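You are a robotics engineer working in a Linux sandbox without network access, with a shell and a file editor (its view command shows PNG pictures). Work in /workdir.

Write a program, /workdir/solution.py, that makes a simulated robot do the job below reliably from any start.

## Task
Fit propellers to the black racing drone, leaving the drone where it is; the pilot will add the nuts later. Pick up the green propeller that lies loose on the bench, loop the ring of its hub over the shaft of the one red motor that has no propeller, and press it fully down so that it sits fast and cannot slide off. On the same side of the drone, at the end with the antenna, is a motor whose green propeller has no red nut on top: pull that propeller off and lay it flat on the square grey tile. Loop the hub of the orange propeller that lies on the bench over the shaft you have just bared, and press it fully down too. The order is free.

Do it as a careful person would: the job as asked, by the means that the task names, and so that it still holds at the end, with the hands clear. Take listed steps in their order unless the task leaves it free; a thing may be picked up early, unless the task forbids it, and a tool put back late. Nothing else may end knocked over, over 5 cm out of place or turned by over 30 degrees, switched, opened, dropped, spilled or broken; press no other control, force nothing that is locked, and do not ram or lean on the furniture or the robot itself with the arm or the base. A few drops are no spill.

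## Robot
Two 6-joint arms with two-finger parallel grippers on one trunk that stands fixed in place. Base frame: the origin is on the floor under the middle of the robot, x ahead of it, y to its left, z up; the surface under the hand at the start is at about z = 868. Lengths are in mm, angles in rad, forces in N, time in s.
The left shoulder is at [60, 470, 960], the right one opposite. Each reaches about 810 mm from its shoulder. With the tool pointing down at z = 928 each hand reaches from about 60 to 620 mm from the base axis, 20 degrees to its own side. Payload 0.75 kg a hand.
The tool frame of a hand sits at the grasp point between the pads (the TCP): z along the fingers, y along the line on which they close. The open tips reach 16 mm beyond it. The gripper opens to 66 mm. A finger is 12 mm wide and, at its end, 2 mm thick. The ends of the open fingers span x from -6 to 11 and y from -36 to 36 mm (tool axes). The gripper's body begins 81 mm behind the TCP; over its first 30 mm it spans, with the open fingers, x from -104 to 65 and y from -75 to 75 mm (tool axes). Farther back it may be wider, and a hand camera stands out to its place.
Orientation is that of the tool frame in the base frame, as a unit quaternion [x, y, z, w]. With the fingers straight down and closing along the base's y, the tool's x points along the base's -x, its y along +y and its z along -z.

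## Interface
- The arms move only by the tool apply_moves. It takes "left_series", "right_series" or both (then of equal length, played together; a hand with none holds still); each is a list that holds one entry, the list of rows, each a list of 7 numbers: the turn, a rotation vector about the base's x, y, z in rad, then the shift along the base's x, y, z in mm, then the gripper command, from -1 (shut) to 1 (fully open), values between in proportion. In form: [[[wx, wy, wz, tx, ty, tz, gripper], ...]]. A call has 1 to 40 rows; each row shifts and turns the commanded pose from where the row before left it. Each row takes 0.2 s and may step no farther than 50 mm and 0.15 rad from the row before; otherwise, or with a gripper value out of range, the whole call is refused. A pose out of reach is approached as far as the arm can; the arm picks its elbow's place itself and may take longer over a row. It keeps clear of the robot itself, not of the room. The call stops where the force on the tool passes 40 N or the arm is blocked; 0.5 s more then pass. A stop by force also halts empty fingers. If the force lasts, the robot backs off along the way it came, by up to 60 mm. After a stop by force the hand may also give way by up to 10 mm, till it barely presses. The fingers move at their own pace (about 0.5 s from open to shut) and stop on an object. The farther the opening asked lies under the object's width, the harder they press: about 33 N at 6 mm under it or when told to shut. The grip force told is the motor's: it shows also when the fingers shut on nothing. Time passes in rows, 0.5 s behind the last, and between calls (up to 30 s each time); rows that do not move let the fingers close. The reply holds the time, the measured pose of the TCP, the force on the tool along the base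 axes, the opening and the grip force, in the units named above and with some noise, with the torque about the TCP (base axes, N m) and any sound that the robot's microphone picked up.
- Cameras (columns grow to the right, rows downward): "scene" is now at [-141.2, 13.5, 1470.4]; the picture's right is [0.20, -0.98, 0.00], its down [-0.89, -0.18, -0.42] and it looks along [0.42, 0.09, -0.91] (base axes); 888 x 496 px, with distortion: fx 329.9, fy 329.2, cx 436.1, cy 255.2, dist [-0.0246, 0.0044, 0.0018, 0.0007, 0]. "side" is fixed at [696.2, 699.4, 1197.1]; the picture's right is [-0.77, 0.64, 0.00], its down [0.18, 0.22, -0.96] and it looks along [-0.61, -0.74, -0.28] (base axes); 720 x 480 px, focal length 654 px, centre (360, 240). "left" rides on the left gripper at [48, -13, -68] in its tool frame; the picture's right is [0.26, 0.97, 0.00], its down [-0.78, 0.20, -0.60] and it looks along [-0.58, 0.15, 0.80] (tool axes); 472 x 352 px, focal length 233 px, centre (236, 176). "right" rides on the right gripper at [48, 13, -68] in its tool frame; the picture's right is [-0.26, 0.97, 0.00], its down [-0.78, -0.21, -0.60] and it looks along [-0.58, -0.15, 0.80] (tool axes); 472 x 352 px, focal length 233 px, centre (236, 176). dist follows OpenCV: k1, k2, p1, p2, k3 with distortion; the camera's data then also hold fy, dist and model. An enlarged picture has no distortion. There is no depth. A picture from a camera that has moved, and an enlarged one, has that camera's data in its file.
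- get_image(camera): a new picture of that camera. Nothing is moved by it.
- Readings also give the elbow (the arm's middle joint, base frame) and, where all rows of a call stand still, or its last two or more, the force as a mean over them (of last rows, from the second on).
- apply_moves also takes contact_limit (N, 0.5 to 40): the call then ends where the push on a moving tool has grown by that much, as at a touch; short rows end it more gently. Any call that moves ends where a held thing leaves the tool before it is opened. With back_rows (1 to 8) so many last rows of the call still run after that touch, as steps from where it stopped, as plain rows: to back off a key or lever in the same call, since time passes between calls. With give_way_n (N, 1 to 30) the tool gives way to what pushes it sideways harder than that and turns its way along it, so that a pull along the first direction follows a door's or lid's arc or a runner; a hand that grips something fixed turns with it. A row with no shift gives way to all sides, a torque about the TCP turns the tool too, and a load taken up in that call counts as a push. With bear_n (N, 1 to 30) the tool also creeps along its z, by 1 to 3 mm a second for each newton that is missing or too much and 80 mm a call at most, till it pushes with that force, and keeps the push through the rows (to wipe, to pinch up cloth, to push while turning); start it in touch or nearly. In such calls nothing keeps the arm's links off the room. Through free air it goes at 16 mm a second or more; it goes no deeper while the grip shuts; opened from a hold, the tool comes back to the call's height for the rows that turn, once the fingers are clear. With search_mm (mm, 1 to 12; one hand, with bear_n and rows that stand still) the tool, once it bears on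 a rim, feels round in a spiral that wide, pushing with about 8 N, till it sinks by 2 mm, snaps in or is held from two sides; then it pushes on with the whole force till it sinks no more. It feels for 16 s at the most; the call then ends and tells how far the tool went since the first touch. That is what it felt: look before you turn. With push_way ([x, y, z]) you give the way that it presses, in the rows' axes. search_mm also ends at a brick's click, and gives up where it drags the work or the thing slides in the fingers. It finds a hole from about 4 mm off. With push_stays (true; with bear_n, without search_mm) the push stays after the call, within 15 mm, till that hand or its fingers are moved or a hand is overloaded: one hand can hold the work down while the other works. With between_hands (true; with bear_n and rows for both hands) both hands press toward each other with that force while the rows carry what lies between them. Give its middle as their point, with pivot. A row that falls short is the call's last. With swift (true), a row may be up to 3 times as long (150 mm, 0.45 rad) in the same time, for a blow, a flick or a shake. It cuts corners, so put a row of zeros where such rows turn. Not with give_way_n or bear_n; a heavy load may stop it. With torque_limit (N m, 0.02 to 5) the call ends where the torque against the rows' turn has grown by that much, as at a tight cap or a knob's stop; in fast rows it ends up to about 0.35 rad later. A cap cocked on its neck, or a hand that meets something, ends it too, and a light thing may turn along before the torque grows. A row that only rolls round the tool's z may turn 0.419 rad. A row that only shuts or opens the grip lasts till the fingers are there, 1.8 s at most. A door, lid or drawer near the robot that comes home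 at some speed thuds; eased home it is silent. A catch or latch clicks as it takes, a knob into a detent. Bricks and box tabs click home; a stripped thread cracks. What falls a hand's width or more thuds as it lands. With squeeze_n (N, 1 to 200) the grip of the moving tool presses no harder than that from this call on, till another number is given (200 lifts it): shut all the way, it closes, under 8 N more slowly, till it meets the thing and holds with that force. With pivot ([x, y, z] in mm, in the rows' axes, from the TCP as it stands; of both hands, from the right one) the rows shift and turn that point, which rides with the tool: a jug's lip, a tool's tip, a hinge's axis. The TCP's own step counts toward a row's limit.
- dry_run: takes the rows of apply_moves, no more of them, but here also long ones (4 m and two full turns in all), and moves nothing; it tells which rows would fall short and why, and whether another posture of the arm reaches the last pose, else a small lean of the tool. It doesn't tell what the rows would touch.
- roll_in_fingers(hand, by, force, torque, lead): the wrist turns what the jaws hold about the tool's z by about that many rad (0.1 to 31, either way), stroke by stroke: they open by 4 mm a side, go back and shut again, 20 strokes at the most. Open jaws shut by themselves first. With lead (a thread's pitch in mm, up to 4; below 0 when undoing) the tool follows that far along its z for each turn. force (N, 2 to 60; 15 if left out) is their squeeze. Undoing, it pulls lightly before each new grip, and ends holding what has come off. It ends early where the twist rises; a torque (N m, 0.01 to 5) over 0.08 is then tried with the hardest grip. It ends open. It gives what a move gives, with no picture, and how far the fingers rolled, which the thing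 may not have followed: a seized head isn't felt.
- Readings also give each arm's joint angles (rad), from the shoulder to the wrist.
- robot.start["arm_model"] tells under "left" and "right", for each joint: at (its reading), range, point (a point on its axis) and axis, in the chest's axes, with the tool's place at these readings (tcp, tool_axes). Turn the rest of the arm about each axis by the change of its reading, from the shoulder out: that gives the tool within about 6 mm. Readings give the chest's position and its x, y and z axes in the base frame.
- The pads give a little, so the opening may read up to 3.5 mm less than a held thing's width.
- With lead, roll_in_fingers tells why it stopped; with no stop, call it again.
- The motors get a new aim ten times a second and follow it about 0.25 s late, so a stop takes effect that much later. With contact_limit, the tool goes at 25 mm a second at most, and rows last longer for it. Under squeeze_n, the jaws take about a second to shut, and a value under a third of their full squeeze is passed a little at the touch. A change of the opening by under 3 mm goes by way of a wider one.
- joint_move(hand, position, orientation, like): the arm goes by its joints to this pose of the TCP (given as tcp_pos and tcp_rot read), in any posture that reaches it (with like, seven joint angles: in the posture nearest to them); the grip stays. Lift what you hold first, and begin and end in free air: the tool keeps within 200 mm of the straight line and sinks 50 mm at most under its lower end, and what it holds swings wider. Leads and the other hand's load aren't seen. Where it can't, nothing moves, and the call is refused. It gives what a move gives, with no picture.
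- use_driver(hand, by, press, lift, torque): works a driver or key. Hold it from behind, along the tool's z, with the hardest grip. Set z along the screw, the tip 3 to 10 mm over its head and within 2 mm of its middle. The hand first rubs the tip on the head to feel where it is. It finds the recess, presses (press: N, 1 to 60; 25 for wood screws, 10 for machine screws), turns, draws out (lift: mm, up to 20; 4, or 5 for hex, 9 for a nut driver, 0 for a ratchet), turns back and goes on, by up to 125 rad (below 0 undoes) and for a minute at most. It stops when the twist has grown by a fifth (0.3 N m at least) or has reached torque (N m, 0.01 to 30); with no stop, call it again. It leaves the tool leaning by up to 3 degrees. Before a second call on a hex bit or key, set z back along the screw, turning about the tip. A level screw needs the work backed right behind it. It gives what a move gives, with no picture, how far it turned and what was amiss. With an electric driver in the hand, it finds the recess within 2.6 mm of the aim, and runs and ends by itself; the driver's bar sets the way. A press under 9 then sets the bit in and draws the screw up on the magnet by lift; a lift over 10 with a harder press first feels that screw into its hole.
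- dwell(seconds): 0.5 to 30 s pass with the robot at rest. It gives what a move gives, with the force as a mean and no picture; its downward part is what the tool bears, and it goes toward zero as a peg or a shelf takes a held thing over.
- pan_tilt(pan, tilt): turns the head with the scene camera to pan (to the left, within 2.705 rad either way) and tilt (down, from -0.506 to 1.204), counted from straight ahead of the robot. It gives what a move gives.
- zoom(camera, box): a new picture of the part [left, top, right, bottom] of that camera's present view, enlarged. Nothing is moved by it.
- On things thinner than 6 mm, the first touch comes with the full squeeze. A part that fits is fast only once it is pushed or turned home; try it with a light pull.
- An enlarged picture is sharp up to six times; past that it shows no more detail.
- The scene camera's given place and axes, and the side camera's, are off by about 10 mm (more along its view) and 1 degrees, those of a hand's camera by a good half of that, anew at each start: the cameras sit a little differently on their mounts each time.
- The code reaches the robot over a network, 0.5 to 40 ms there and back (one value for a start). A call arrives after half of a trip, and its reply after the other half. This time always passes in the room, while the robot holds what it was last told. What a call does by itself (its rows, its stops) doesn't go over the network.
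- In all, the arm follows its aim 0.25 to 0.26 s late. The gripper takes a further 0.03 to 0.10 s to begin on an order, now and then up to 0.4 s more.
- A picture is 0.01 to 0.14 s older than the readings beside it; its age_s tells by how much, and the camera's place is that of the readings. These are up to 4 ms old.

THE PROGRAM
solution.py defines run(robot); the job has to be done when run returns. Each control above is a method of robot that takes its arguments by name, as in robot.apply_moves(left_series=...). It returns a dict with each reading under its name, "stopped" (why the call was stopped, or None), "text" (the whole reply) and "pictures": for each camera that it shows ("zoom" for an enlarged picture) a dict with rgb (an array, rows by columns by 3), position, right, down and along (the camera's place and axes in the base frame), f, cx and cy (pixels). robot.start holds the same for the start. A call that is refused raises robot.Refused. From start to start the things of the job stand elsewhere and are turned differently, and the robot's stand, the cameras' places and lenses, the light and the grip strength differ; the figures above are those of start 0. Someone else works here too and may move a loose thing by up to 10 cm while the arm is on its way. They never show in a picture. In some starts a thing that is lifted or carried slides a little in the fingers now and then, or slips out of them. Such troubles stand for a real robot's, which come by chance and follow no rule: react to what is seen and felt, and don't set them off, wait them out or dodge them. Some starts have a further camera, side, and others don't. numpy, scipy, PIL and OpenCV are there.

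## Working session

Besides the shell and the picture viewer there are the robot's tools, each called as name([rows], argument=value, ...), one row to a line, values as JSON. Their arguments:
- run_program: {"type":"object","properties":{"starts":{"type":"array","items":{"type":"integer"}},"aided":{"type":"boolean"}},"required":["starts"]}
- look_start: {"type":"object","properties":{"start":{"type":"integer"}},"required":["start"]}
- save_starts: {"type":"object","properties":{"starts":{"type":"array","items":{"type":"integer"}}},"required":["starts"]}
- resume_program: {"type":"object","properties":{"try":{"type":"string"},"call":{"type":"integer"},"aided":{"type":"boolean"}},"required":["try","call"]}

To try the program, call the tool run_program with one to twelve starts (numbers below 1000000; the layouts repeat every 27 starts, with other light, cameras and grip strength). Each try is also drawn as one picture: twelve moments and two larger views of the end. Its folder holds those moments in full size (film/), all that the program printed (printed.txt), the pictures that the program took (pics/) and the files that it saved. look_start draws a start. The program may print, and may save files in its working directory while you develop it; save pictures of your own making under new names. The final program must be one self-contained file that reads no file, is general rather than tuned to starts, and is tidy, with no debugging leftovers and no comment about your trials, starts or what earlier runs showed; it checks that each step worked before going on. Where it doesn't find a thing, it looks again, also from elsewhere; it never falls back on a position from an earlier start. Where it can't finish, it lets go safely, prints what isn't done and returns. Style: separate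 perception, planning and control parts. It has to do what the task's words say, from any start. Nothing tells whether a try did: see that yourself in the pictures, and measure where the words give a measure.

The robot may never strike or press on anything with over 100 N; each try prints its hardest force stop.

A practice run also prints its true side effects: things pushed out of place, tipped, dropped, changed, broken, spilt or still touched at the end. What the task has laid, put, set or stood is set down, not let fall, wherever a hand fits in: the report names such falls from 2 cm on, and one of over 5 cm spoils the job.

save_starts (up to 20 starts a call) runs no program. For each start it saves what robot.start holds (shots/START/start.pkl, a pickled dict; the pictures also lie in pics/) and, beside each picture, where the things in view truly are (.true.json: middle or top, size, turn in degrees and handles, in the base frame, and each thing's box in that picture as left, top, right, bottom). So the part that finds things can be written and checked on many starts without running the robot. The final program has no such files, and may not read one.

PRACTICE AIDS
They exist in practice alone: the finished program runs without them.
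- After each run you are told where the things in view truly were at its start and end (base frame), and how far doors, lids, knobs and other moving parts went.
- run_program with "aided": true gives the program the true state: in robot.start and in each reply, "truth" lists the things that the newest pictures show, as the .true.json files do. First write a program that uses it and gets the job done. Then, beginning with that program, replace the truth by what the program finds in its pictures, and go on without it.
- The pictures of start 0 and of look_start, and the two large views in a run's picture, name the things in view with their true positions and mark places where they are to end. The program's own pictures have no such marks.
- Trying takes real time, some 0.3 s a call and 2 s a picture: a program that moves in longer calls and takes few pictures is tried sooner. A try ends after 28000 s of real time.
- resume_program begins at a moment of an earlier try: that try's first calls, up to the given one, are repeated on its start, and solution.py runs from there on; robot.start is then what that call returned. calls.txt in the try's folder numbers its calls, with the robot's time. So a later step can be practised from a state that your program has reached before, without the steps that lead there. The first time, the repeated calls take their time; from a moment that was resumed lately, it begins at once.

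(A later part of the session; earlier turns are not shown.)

run_program(starts=[0], aided=true)

```text
start 0: the program ran to its end; ended at 204 s after 155 calls; force stops 0; side effects: none; picture: runs/016_start0/film.png
truly, at the start (base frame, mm): front left motor middle [183.0, 89.0, 889.0], turned to -0.0 degrees (shut 0.0, open 360.0); rear left propeller middle [310.0, -25.0, 901.0], turned -90.0 degrees; fireproof tile middle [299.0, 375.0, 871.0], turned -90.0 degrees; rear left motor middle [298.0, -30.0, 889.0], turned to -0.0 degrees (shut 0.0, open 360.0); drone antenna middle [404.0, 41.0, 940.0], turned -135.0 degrees; racing drone middle [321.0, 99.0, 887.0], turned -135.0 degrees; drone battery socket middle [396.0, 11.0, 889.0], turned to -0.0 degrees (shut 0.0, open 25.0); front right propeller nut middle [357.0, 244.0, 905.0], turned -85.0 degrees; front right propeller middle [350.0, 255.0, 899.0], turned -85.0 degrees; rear right propeller nut middle [448.0, 112.0, 908.0], turned -90.0 degrees; front right motor middle [345.0, 239.0, 890.0], turned to -0.0 degrees (shut 0.0, open 360.0); rear right propeller middle [447.0, 98.0, 901.0], turned -90.0 degrees; front left propeller middle [305.0, -172.0, 873.0], turned -30.0 degrees; rear right motor middle [448.0, 112.0, 889.0], turned to -0.0 degrees (shut 0.0, open 360.0); anticlockwise spare propeller middle [339.0, -285.0, 873.0], turned -90.0 degrees; plywood strip middle [452.0, -133.0, 877.0], turned -117.0 degrees
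truly, at the end (base frame, mm): front left motor middle [183.0, 89.0, 889.0], turned to -0.0 degrees (shut 0.0, open 360.0); rear left propeller middle [310.0, -25.0, 901.0], turned -90.0 degrees; fireproof tile middle [299.0, 375.0, 871.0], turned -90.0 degrees; rear left motor middle [298.0, -30.0, 889.0], turned to -0.0 degrees (shut 0.0, open 360.0); front left propeller middle [297.0, -155.0, 873.0], turned 28.0 degrees; anticlockwise spare propeller middle [339.0, -285.0, 873.0], turned -90.0 degrees; plywood strip middle [452.0, -133.0, 877.0], turned -117.0 degrees; drone battery socket middle [396.0, 11.0, 889.0], turned to -0.0 degrees (shut 0.0, open 25.0); tape measure middle [504.0, -196.0, 881.0], turned -114.0 degrees; drone antenna middle [404.0, 41.0, 940.0], turned -135.0 degrees; tape measure hook middle [517.0, -216.0, 881.0], slid to -0.0 (shut 0.0, open 50.0); front right propeller nut middle [357.0, 244.0, 905.0], turned -85.0 degrees; front right propeller middle [350.0, 255.0, 899.0], turned -85.0 degrees; front right motor middle [345.0, 239.0, 890.0], turned to -0.0 degrees (shut 0.0, open 360.0); masking tape roll middle [555.0, -128.0, 884.0], turned -90.0 degrees; racing drone middle [321.0, 99.0, 887.0], turned -135.0 degrees
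truly, parts that move: front left motor turns from 0 (shut) to 360 (open) degrees: -0 at the start, -0 to -0 on the way, -0 at the end; rear left motor turns from 0 (shut) to 360 (open) degrees: -0 at the start, -0 to -0 on the way, -0 at the end; drone battery socket turns from 0 (shut) to 25 (open) degrees: -0 at the start, -0 to -0 on the way, -0 at the end; front right motor turns from 0 (shut) to 360 (open) degrees: -0 at the start, -0 to -0 on the way, -0 at the end; rear right motor turns from 0 (shut) to 360 (open) degrees: -0 at the start, -0 to -0 on the way, -0 at the end; tape measure hook slides from 0 (shut) to 50 (open) mm: -0 at the start, -0 to -0 on the way, -0 at the end
 -177.27  878.98] tilt [-1.31 -0.82] q 0.64 in tool [2.62 0.37 3.39] [-24.31   0.8 ] drift [-0.27  0.01 -0.11]
      edge crosses at z=3.75 e=1.03 y=0.42 tilt [-25.1   0.8] q 0.64 [-0.27  0.01 -0.11]
#122 shut right tip [ 298.97 -177.01  882.99] F [ 0.1 -0.1  7.3] w 12.6 grip 9.7
#123 +25 shut hub [ 297.52 -178.12  879.82] tilt [0.43 0.28] q 0.65 in tool [2.81 0.23 2.15] [-26.07   0.15] drift [-0.25 -0.09  0.  ]
      edge crosses at z=2.41 e=1.71 y=0.24 tilt [-27.06   0.15] q 0.65 [-0.25 -0.09  0.  ]
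#125 up right tip [ 299.64 -175.09  895.1 ] F [ 3.3  2.3 -8.3] w 12.3 grip 10.3
#126 up hub [ 298.68 -176.06  891.77] tilt [0.84 1.18] q 0.64 in tool [2.58 0.18 2.44] [-25.23   0.27] drift [ 0.04 -0.09 -0.04]
      edge crosses at z=2.72 e=1.38 y=0.19 tilt [-26.13   0.27] q 0.64 [ 0.04 -0.09 -0.04]
===== +35
#133 far hub [ 303.4  -173.05  881.4 ] tilt [0.22 0.06] q 0.82 in tool [-3.47 -2.97 65.67] [-1.82 -0.19] drift [0.   0.01 0.  ]
   blades 0.31 10.5 1; 0.78 119.5 -1;
#136 near hub [ 299.02 -174.59  878.18] tilt [-0.67 -0.64] q 0.69 in tool [20.65  3.47 21.95] [-32.01   0.34] drift [ 0.21 -0.04  0.07]
   settle 3 [ 0.89 -0.22  0.53] F [-5.9 -4.3 -3.4]
#140 nearer hub [ 298.76 -174.44  877.57] tilt [-1.14 -0.97] q 0.70 in tool [ 8.14 -0.49 10.6 ] [-32.24   0.47] drift [ 0.18  0.04 -0.3 ]
   settle 3 [0.03 0.75 0.32] F [-2.1 -3.2 -6.2]
#144 nearest hub [ 298.55 -174.44  877.67] tilt [-1.11 -0.98] q 0.69 in tool [5.07 0.56 7.34] [-31.97   0.39] drift [-0.11 -0.19 -0.24]
      edge crosses at z=8.84 e=0.14 y=0.62 tilt [-33.92   0.39] q 0.69 [-0.11 -0.19 -0.24]
#145 down right tip [ 300.55 -172.89  882.47] F [ 0.1 -0.7 10.4] w 17.4 grip 0.1
#146 +35 down hub [ 298.23 -173.93  877.64] tilt [-1.11 -1.03] q 0.71 in tool [4.37 1.05 2.51] [-33.11   0.37] drift [-0.26 -0.11 -0.21]
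      edge crosses at z=3.08 e=2.59 y=1.07 tilt [-35.3    0.37] q 0.71 [-0.26 -0.11 -0.21]
#147 shut right tip [ 299.64 -172.46  882.15] F [ 0.3 -0.5  8.8] w 12.6 grip 9.0
#148 +35 shut hub [ 298.27 -173.93  877.95] tilt [-0.67 -0.71] q 0.63 in tool [4.13 0.2  2.23] [-33.59   0.38] drift [ 0.   -0.04  0.06]
      edge crosses at z=2.75 e=2.52 y=0.22 tilt [-35.89   0.38] q 0.63 [ 0.   -0.04  0.06]
#150 up right tip [ 299.7  -172.63  891.79] F [ 2.3  2.8 -9.9] w 12.6 grip 9.4
#151 up hub [ 298.09 -174.81  888.46] tilt [0.37 0.57] q 0.68 in tool [4.16 0.29 1.37] [-33.2    0.32] drift [ 0.23 -0.28  0.16]
      edge crosses at z=1.68 e=3.18 y=0.30 tilt [-35.41   0.32] q 0.68 [ 0.23 -0.28  0.16]
```

```bash
cd /workdir && D=$(ls -d runs/*|tail -1); echo $D; grep -v -e settle -e blades -e ' hub ' $D/printed.txt | head -34 | sed 's/right tip \[[^]]*\]//' | cut -c1-140; grep -e ' far ' -e 'nearest' $D/printed.txt | head -4
```

```text
runs/016_start0
right fingers [ 2.94 -6.36  5.64] [ 2.59 -6.28  5.84] 0.7586309540381629 66.1 17.9
[ 47.5   13.41 -67.95]
===== -25
      edge crosses at z=7.90 e=-0.74 y=-0.97 tilt [25.12  0.14] q 0.85 [ 0.12 -0.3   0.29]
#24 down  F [0.2 1.1 4.4] w 17.9 grip 0.1
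      edge crosses at z=3.93 e=0.53 y=-0.97 tilt [25.02 -0.09] q 0.85 [ 0.28 -0.19 -0.07]
#26 shut  F [-1.3  0.   5.9] w 12.6 grip 6.2
      edge crosses at z=4.00 e=0.60 y=-0.05 tilt [25.07 -0.35] q 0.84 [ 0.26 -0.13 -0.01]
#29 up  F [-5.5 -5.2 -0.9] w 12.6 grip 5.8
      edge crosses at z=4.06 e=0.62 y=0.02 tilt [25.81 -0.58] q 0.85 [-0.07 -0.38 -0.05]
===== -35
      edge crosses at z=7.33 e=-2.08 y=0.02 tilt [35.46  0.9 ] q 0.84 [-0.02 -0.37  0.35]
#48 down  F [-10.  -12.7   1. ] w 17.6 grip 0.1
      edge crosses at z=4.93 e=-0.70 y=0.07 tilt [35.87  0.77] q 0.84 [ 0.17  0.05 -0.07]
#50 shut  F [-10.5 -12.8   1.9] w 12.0 grip 4.7
      edge crosses at z=5.65 e=0.28 y=0.13 tilt [36.14  0.33] q 0.88 [0.15 0.05 0.15]
#53 up  F [-4.2 -4.7 -1.2] w 12.0 grip 3.8
      edge crosses at z=5.62 e=0.27 y=0.14 tilt [36.23  0.14] q 0.88 [ 0.01 -0.29  0.07]
===== -15
      edge crosses at z=8.45 e=0.14 y=0.27 tilt [14.86  0.07] q 0.83 [ 0.02  0.09 -0.1 ]
#72 down  F [4.1 4.2 7.9] w 16.8 grip 0.1
      edge crosses at z=4.72 e=0.70 y=-0.92 tilt [14.35  0.36] q 0.81 [ 0.03 -0.32  0.04]
#74 shut  F [2.6 0.9 7.1] w 12.3 grip 4.8
      edge crosses at z=4.98 e=1.73 y=-0.14 tilt [14.26 -0.45] q 0.79 [ 0.27 -0.19  0.07]
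  #76 STOP stopped in row 6 (right hand): the held thing left the tool; the commanded pose is now the measured one
#77 up  F [1.5 2.3 1.1] w 10.6 grip 0.0
      edge crosses at z=11.20 e=-0.24 y=-0.08 tilt [14.91 -0.01] q 0.83 [0.41 0.06 0.09]
===== +15
      edge crosses at z=9.07 e=-0.18 y=-0.22 tilt [-16.21   0.1 ] q 0.68 [-0.49 -0.39 -0.11]
#95 down  F [-0.3  0.7  8.1] w 17.6 grip 0.1
      edge crosses at z=4.52 e=0.24 y=-1.01 tilt [-16.33   0.42] q 0.67 [-0.28 -0.35 -0.02]
#97 shut  F [1.  1.9 8.7] w 12.3 grip 5.2
      edge crosses at z=3.99 e=0.26 y=0.08 tilt [-17.18   0.57] q 0.64 [-0.61 -0.4   0.12]
#100 up  F [-0.3  0.4 -6.2] w 11.5 grip 2.9
#13 far hub [ 301.41 -182.65  881.33] tilt [0.45 0.26] q 0.87 in tool [-1.19  5.4  53.02] [-2.12 -0.44] drift [-0.  0. -0.]
#23 nearest hub [ 304.23 -178.96  880.8 ] tilt [0.26 0.41] q 0.85 in tool [-4.1  -0.99  7.15] [24.32  0.14] drift [ 0.12 -0.3   0.29]
#37 far hub [ 301.74 -181.83  881.67] tilt [0.47 0.16] q 0.87 in tool [ 5.79 -0.65 53.43] [ 0.09 -0.38] drift [0. 0. 0.]
#47 nearest hub [ 305.63 -175.82  880.23] tilt [-0.24  0.68] q 0.84 in tool [-6.33 -0.1   5.97] [33.24  0.9 ] drift [-0.02 -0.37  0.35]
```

View /workdir/runs/016_start0/sheet0.jpg

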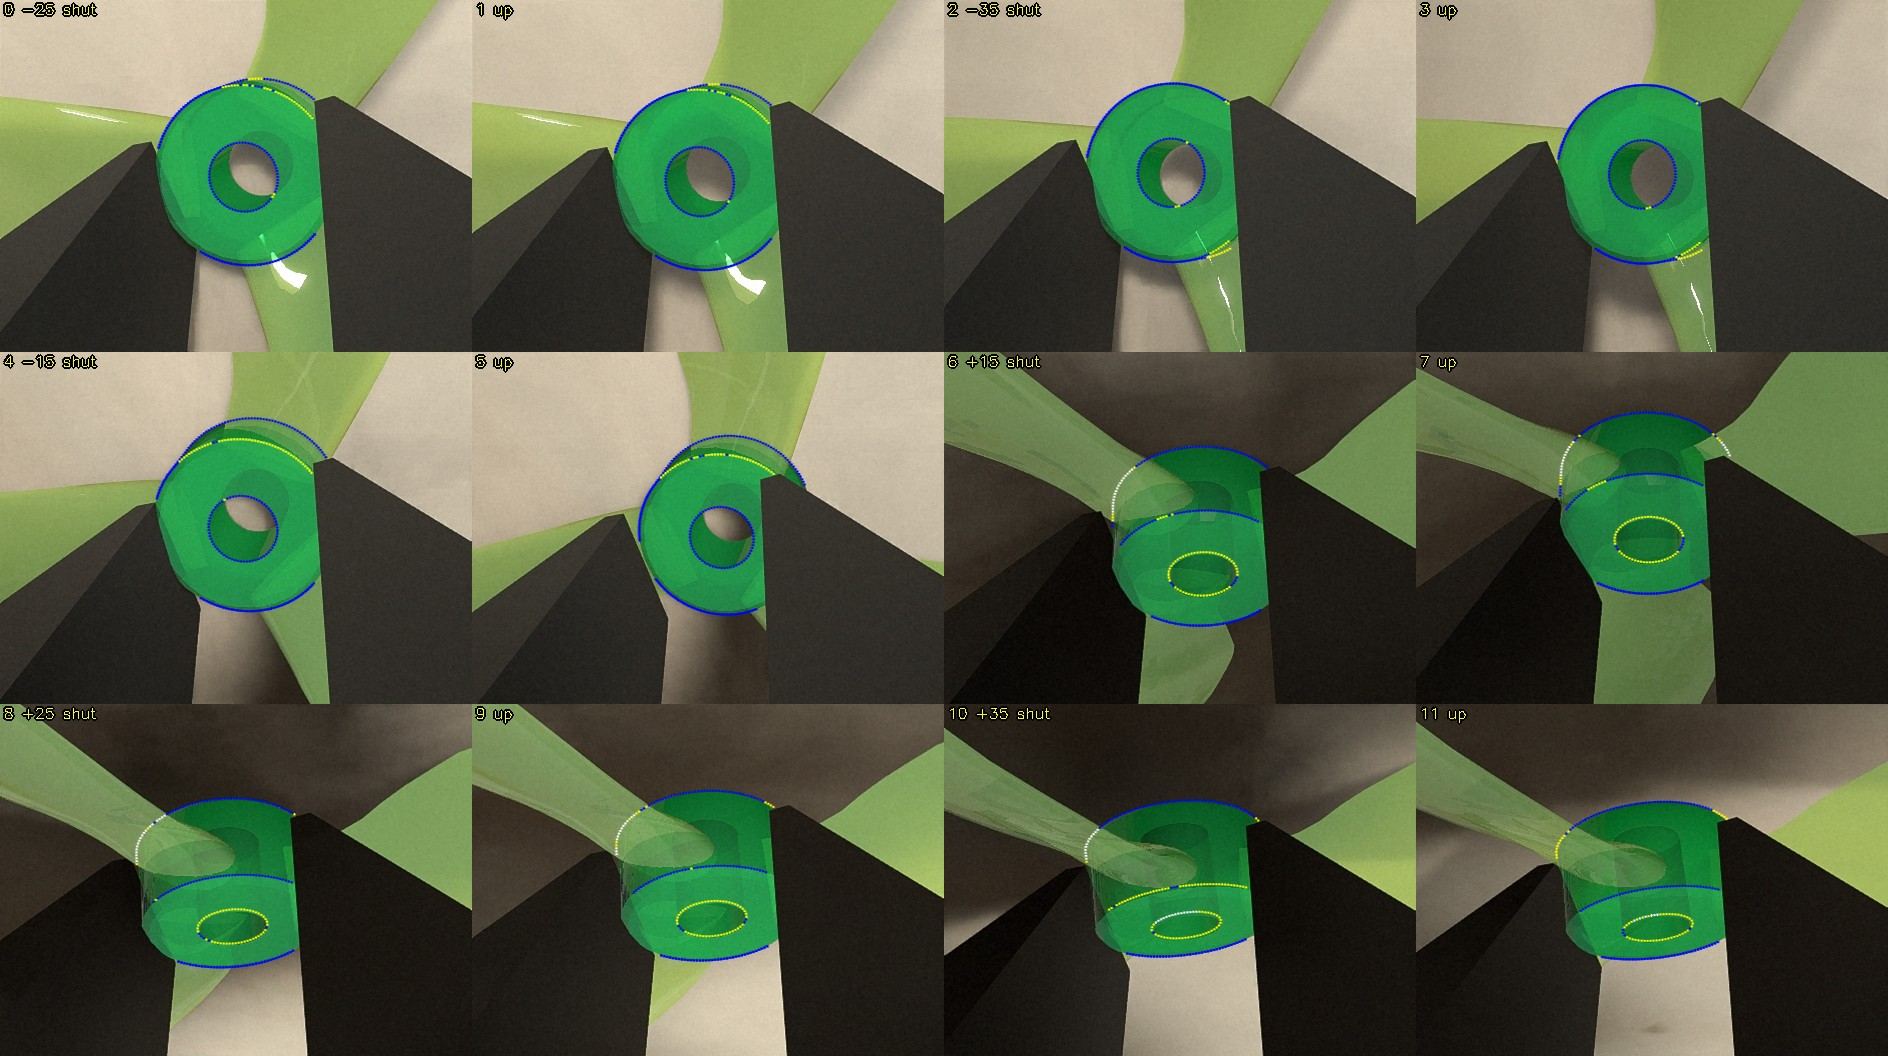

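```bash
cd /workdir && grep -v -e settle -e blades -e ' hub ' runs/016_start0/printed.txt | sed -n 34,46p | sed 's/right tip \[[^]]*\]//' | cut -c1-140
```

```text
#100 up  F [-0.3  0.4 -6.2] w 11.5 grip 2.9
      edge crosses at z=5.32 e=1.03 y=0.05 tilt [-15.75   0.01] q 0.62 [-0.21 -0.13  0.07]
===== +25
      edge crosses at z=8.53 e=-0.23 y=0.51 tilt [-24.25   0.72] q 0.66 [ 0.19 -0.31 -0.15]
#120 down  F [ 1.6 -0.8  7.5] w 17.4 grip 0.0
      edge crosses at z=3.75 e=1.03 y=0.42 tilt [-25.1   0.8] q 0.64 [-0.27  0.01 -0.11]
#122 shut  F [ 0.1 -0.1  7.3] w 12.6 grip 9.7
      edge crosses at z=2.41 e=1.71 y=0.24 tilt [-27.06   0.15] q 0.65 [-0.25 -0.09  0.  ]
#125 up  F [ 3.3  2.3 -8.3] w 12.3 grip 10.3
      edge crosses at z=2.72 e=1.38 y=0.19 tilt [-26.13   0.27] q 0.64 [ 0.04 -0.09 -0.04]
===== +35
      edge crosses at z=8.84 e=0.14 y=0.62 tilt [-33.92   0.39] q 0.69 [-0.11 -0.19 -0.24]
#145 down  F [ 0.1 -0.7 10.4] w 17.4 grip 0.1
```

```bash
cd /workdir && ls -la . src runs && cat src/a_geom.py
```

```text
.:
total 136
drwxr-xr-x  9 agent agent  4096 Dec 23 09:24 .
drwxr-xr-x 22 root  root   4096 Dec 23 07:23 ..
drwxr-xr-x  2 agent agent  4096 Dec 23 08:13 __pycache__
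-rw-r--r--  1 agent agent   820 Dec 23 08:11 an1.py
-rw-r--r--  1 agent agent  1513 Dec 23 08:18 an2.py
-rw-r--r--  1 agent agent  1031 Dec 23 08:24 an3.py
-rw-r--r--  1 agent agent   561 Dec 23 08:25 an4.py
-rw-r--r--  1 agent agent   902 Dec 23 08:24 dat.py
-rw-r--r--  1 agent agent   380 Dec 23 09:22 dv.py
-rw-r--r--  1 agent agent  1086 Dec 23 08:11 kin.py
-rw-r--r--  1 agent agent   630 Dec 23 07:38 lay.py
-rw-r--r--  1 agent agent  4275 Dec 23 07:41 lib0.py
-rw-r--r--  1 agent agent   653 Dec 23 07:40 mont.py
drwxr-xr-x  2 agent agent  4096 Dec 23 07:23 pics
-rw-r--r--  1 agent agent   700 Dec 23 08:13 plot.py
drwxr-xr-x 16 agent agent  4096 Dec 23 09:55 runs
drwxr-xr-x 42 agent agent  4096 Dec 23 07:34 shots
-rw-r--r--  1 agent agent 25792 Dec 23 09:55 solution.py
drwxr-xr-x  2 agent agent  4096 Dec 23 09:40 src
drwxr-xr-x  3 agent agent  4096 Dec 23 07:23 start0
-rw-r--r--  1 agent agent  2344 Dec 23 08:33 t1.py
-rw-r--r--  1 agent agent  2082 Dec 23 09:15 t2.py
-rw-r--r--  1 agent agent   981 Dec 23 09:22 t3.py
-rw-r--r--  1 agent agent  2890 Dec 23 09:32 t4.py
-rw-r--r--  1 agent agent   602 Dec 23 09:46 t5.py
-rw-r--r--  1 agent agent   244 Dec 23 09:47 tmp.py
drwxr-xr-x  2 agent agent  4096 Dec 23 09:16 v

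runs:
total 64
drwxr-xr-x 16 agent agent 4096 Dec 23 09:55 .
drwxr-xr-x  9 agent agent 4096 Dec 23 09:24 ..
drwxr-xr-x  4 agent agent 4096 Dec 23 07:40 003_start0
drwxr-xr-x  4 agent agent 4096 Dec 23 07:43 004_start0
drwxr-xr-x  4 agent agent 4096 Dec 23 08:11 005_start0
drwxr-xr-x  4 agent agent 4096 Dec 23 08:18 006_start1
drwxr-xr-x  4 agent agent 4096 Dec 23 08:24 007_start1
drwxr-xr-x  4 agent agent 4096 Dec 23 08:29 008_start2
drwxr-xr-x  4 agent agent 4096 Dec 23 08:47 009_start3
drwxr-xr-x  4 agent agent 4096 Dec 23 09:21 010_start0
drwxr-xr-x  4 agent agent 4096 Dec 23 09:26 011_start0
drwxr-xr-x  4 agent agent 4096 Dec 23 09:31 012_start0
drwxr-xr-x  4 agent agent 4096 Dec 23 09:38 013_start4
drwxr-xr-x  4 agent agent 4096 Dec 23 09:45 014_start4
drwxr-xr-x  4 agent agent 4096 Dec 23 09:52 015_start4
drwxr-xr-x  4 agent agent 4096 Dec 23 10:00 016_start0

src:
total 68
drwxr-xr-x 2 agent agent  4096 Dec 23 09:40 .
drwxr-xr-x 9 agent agent  4096 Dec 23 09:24 ..
-rw-r--r-- 1 agent agent  4569 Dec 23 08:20 a_geom.py
-rw-r--r-- 1 agent agent  2374 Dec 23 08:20 collect.py
-rw-r--r-- 1 agent agent  4759 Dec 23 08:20 ctl0.py
-rw-r--r-- 1 agent agent 12018 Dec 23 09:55 dev1.py
-rw-r--r-- 1 agent agent  2182 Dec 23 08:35 exp1.py
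-rw-r--r-- 1 agent agent  1880 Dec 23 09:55 exp2.py
-rw-r--r-- 1 agent agent   612 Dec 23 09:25 exp3.py
-rw-r--r-- 1 agent agent  7343 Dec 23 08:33 fit0.py
-rw-r--r-- 1 agent agent  7325 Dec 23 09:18 fit1.py
import itertools
from dataclasses import dataclass, replace

import cv2
import numpy as np
from scipy import ndimage, optimize
from scipy.spatial.transform import Rotation

# ======================================================================
# Geometry (mm, rad, N)
# ======================================================================

UP = np.array([0.0, 0.0, 1.0])


class Trouble(Exception):
    """A step did not work out."""


def unit(v):
    return v / np.linalg.norm(v, axis=-1, keepdims=True)


def heading(angle):
    """The level unit vector(s) at this angle from the base's x."""
    return np.stack([np.cos(angle), np.sin(angle), np.zeros_like(angle, float)], -1)


def bearing(v):
    return np.arctan2(v[1], v[0])


def wrap(angle, period=2 * np.pi):
    return (angle + period / 2) % period - period / 2


def turn(rotvec):
    return Rotation.from_rotvec(rotvec).as_matrix()


def rotvec_of(matrix):
    return Rotation.from_matrix(matrix).as_rotvec()


def turn_between(a, b):
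    """The smallest rotation that takes the unit vector a to b."""
    axis = np.cross(a, b)
    return turn(axis / np.sinc(np.arctan2(np.linalg.norm(axis), a @ b) / np.pi))


def angle_between(a, b):
    return np.arctan2(np.linalg.norm(np.cross(a, b)), a @ b)


def tool_axes(yaw, lean=0.0):
    """Fingers down, the hand camera on the side `yaw`, the wrist leant to that side by `lean`."""
    side = heading(yaw)
    x = side * np.cos(lean) - UP * np.sin(lean)
    z = -UP * np.cos(lean) - side * np.sin(lean)
    return np.column_stack([x, np.cross(z, x), z])


@dataclass
class View:
    """A pinhole camera, with the picture that it took if there is one."""
    position: np.ndarray
    axes: np.ndarray        # columns: right, down, along
    f: float
    centre: np.ndarray
    size: np.ndarray
    rgb: np.ndarray = None

    @classmethod
    def of(cls, picture):
        axes = np.column_stack([picture[k] for k in ("right", "down", "along")])
        rgb = np.asarray(picture["rgb"], np.float32)
        return cls(np.array(picture["position"], float), Rotation.from_matrix(axes).as_matrix(),
                   picture["f"], np.array([picture["cx"], picture["cy"]]),
                   np.array(rgb.shape[1::-1]), rgb)

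    def project(self, points):
        local = (points - self.position) @ self.axes
        return self.centre + self.f * local[..., :2] / np.maximum(local[..., 2:], 1.0)

    def ray(self, pixels):
        flat = (np.asarray(pixels) - self.centre) / self.f
        return np.concatenate([flat, np.ones_like(flat[..., :1])], -1) @ self.axes.T

    def on_level(self, pixels, z):
        ray = self.ray(pixels)
        return self.position + ray * (z - self.position[2]) / ray[..., 2:]

    def scale(self, point):
        """Pixels per mm at this point."""
        return self.f / ((point - self.position) @ self.axes[:, 2])

    def shows(self, pixels, margin=0.0):
        return np.all((pixels >= margin) & (pixels <= self.size - margin), -1)


class Chain:
    """The kinematics of one arm."""

    def __init__(self, model, chest, chest_axes):
        self.used = [i for i, (low, high) in enumerate(model["range"]) if high > low]
        axes = np.array(chest_axes, float)
        self.zero = np.array(model["at"])[self.used]
        self.limits = np.array(model["range"])[self.used]
        self.points = np.array(model["point"])[self.used] @ axes + chest
        self.axes = unit(np.array(model["axis"])[self.used] @ axes)
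        self.tcp = np.array(model["tcp"]) @ axes + chest
        self.tool = Rotation.from_matrix((np.array(model["tool_axes"]) @ axes).T).as_matrix()
        self.shoulder, elbow, wrist = self.points[[1, 2, 4]]
        self.span = np.linalg.norm(elbow - self.shoulder) + np.linalg.norm(wrist - elbow)
        self.hand_length = np.linalg.norm(self.tcp - wrist)

    def forward(self, q):
        """The TCP, the tool's axes and the Jacobian at these joint angles."""
        rot, shift, axes, points = np.eye(3), np.zeros(3), [], []
        for axis, point, angle in zip(self.axes, self.points, q - self.zero):
            axes.append(rot @ axis)
            points.append(rot @ point + shift)
            step = turn(axis * angle)
            shift = shift + rot @ (point - step @ point)
            rot = rot @ step
        tcp, axes = rot @ self.tcp + shift, np.array(axes)
        return tcp, rot @ self.tool, np.vstack([np.cross(axes, tcp - points).T, axes.T])

    def spare_reach(self, tcp, axes):
        return self.span - np.linalg.norm(tcp - self.hand_length * axes[:, 2] - self.shoulder)
```

```bash
cd /workdir && cat src/fit1.py
```

```text
# ======================================================================
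# Perception: fitting outlines
# ======================================================================

def sample(image, pixels):
    """The image's values at these pixel positions, interpolated."""
    flat = (np.asarray(pixels, np.float32) - 0.5).reshape(-1, 2)
    padded = np.resize(flat, (-(-len(flat) // 1024), 1024, 2))
    values = cv2.remap(image, padded, None, cv2.INTER_LINEAR, borderMode=cv2.BORDER_REPLICATE)
    return values.reshape(-1, *image.shape[2:])[:len(flat)].reshape(*pixels.shape[:-1], *image.shape[2:])


def chroma(rgb):
    return (rgb + 6.0) / (rgb.sum(-1, keepdims=True) + 18.0)


def revolve(*profile):
    """Points on circles about z, one for each (radius, height)."""
    ring = heading(np.linspace(0, 2 * np.pi, 72, endpoint=False))
    return np.vstack([radius * ring + height * UP for radius, height in profile])


def any_edge(inside, outside):
    return np.linalg.norm(inside - outside, axis=-1) / ((inside + outside).mean(-1) + 60.0)


def dark_inside(inside, outside):
    return np.maximum((outside - inside).mean(-1), 0) / ((inside + outside).mean(-1) + 30.0) * 1.7


def coloured_inside(colour):
    def cue(inside, outside):
        inner, outer = (np.linalg.norm(chroma(side) - colour, axis=-1) for side in (inside, outside))
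        return 3.0 * np.maximum(outer - inner, 0)
    return cue


@dataclass
class Part:
    """A convex piece of a thing, and how its outline shows in a picture."""
    points: np.ndarray
    cue: callable
    weight: float = 1.0
    keep: callable = None


@dataclass
class Pose:
    place: np.ndarray
    axes: np.ndarray
    quality: float = 0.0

    def at(self, local):
        return self.place + np.asarray(local, float) @ self.axes.T

    @property
    def axis(self):
        return self.axes[:, 2]


def outline(view, part, pose, hidden=(), spacing=3.0):
    """Points of the part that lie on its outline in this view, their pixels and outward normals."""
    pixels = view.project(pose.at(part.points))
    hull = cv2.convexHull(pixels.astype(np.float32), returnPoints=False)[:, 0]
    hull = np.r_[hull, hull[0]]
    sides = np.diff(pixels[hull], axis=0)
    along = np.r_[0, np.cumsum(np.linalg.norm(sides, axis=1) + 1e-9)]
    stops = np.linspace(0, along[-1], int(np.clip(along[-1] / spacing, 16, 240)), endpoint=False)
    side = np.searchsorted(along, stops, "right") - 1
    share = ((stops - along[side]) / np.diff(along)[side])[:, None]
    local = part.points[hull[side]] * (1 - share) + part.points[hull[side + 1]] * share
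    normals = unit(sides[side, ::-1] * [1, -1])
    pixels = view.project(pose.at(local))
    good = view.shows(pixels, 3.0)
    if part.keep:
        good &= part.keep(local)
    for polygon in hidden:
        good &= [cv2.pointPolygonTest(polygon, tuple(p), True) < -3 for p in pixels.tolist()]
    return local[good], pixels[good], normals[good]


def silhouette(view, points):
    return cv2.convexHull(view.project(points).astype(np.float32))


def edge_strength(image, cue, pixels, normals, gap):
    return cue(sample(image, pixels - gap * normals), sample(image, pixels + gap * normals))


def search_pose(view, parts, pose, reach, depth, hidden=()):
    """The place within `reach` across the view and `depth` along it where the outlines match best."""
    step = max(1.5, reach * view.scale(pose.place) / 14)
    image = cv2.GaussianBlur(view.rgb, (0, 0), 0.55 * step)
    ticks = np.arange(-14, 15) * step
    ticks = ticks[abs(ticks) <= reach * view.scale(pose.place) + 1e-6]
    shifts = np.stack(np.meshgrid(ticks, ticks), -1).reshape(-1, 1, 2)
    sight = unit(pose.place - view.position)
    best = (-1.0, pose.place)
    for farther in np.linspace(-depth, depth, 7 if depth > 5 else 3):
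        trial = Pose(pose.place + farther * sight, pose.axes)
        score, total = np.zeros(len(shifts)), 1e-6
        for part in parts:
            _, pixels, normals = outline(view, part, trial, hidden, 2 * step)
            if len(pixels):
                score += part.weight * np.tanh(edge_strength(image, part.cue, pixels + shifts, normals, step) / 0.25).sum(1)
                total += part.weight * len(pixels)
        k = np.argmax(score)
        place = trial.place + view.axes[:, :2] @ shifts[k, 0] / view.scale(trial.place)
        best = max(best, (score[k] / total, place), key=lambda entry: entry[0])
    return Pose(best[1], pose.axes, best[0])


def find_edges(image, cue, pixels, normals, reach):
    """How far along each normal the edge lies, and how much to trust it."""
    offsets = np.arange(-reach - 1, reach + 1.01, 0.5)
    points = pixels[:, None] + offsets[:, None] * normals[:, None]
    strength = edge_strength(image, cue, points, normals[:, None], 1.25)
    peak = np.argmax((strength * np.exp(-0.5 * (offsets / (1.3 * reach)) ** 2))[:, 2:-2], 1) + 2
    change = edge_strength(image, lambda a, b: ((a - b) ** 2).sum(-1), points, normals[:, None], 0.75)
    found = offsets[peak]
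    for _ in range(3):
        mass = change * np.exp(-0.5 * ((offsets - found[:, None]) / 1.2) ** 2) + 1e-9
        found = (mass * offsets).sum(1) / mass.sum(1)
    return found, np.tanh(strength[np.arange(len(peak)), peak] / 0.15)


def refine_pose(sights, pose, tilt=0.0, reaches=(6, 4, 3, 2.5, 2.5, 2.5), log=None):
    """Moves the pose until its outlines lie on the edges; `tilt` is how unsure its axis is."""
    images = [cv2.GaussianBlur(view.rgb, (0, 0), 0.8) for view, _, _ in sights]
    place, axes, tilted = pose.place.copy(), pose.axes, np.zeros(2)
    for reach in reaches:
        rows, misses, trust, weights = [], [], [], []
        if log is not None: log.clear()
        for (view, parts, hidden), image in zip(sights, images):
            for part in parts:
                local, pixels, normals = outline(view, part, Pose(place, axes), hidden)
                if not len(local):
                    continue
                miss, sure = find_edges(image, part.cue, pixels, normals, reach)
                arms = local @ axes.T
                motions = [*np.eye(3), *(np.cross(axis, arms) * 0.01 for axis in np.eye(3)[:2])]
                rows.append(np.column_stack([((view.project(place + arms + 0.1 * m) - pixels) * normals).sum(1) * 10
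                                             for m in motions]))
                misses.append(miss), trust.append(sure), weights.append(np.full(len(miss), part.weight))
                if log is not None: log.append((view, part, local, pixels, normals, miss, sure))
        if not rows:
            return Pose(place, axes, 0.0)
        rows, misses, trust, weights = (np.concatenate(a) for a in (rows, misses, trust, weights))
        stiffness = np.diag([0.02] * 3 + [8.0 * (0.01 / max(tilt, 1e-5)) ** 2] * 2)
        step = np.zeros(5)
        for _ in range(8):
            w = weights * trust / (1 + ((misses - rows @ step) / (0.25 * reach)) ** 2) ** 2
            step = np.linalg.solve(rows.T @ (rows * w[:, None]) + stiffness,
                                   rows.T @ (w * misses) - stiffness @ np.r_[0, 0, 0, tilted])
        place, axes, tilted = place + step[:3], turn(np.r_[step[3:], 0] * 0.01) @ axes, tilted + step[3:]
    return Pose(place, axes, float(np.average(trust * (abs(misses - rows @ step) < 1.0), weights=weights)))
```

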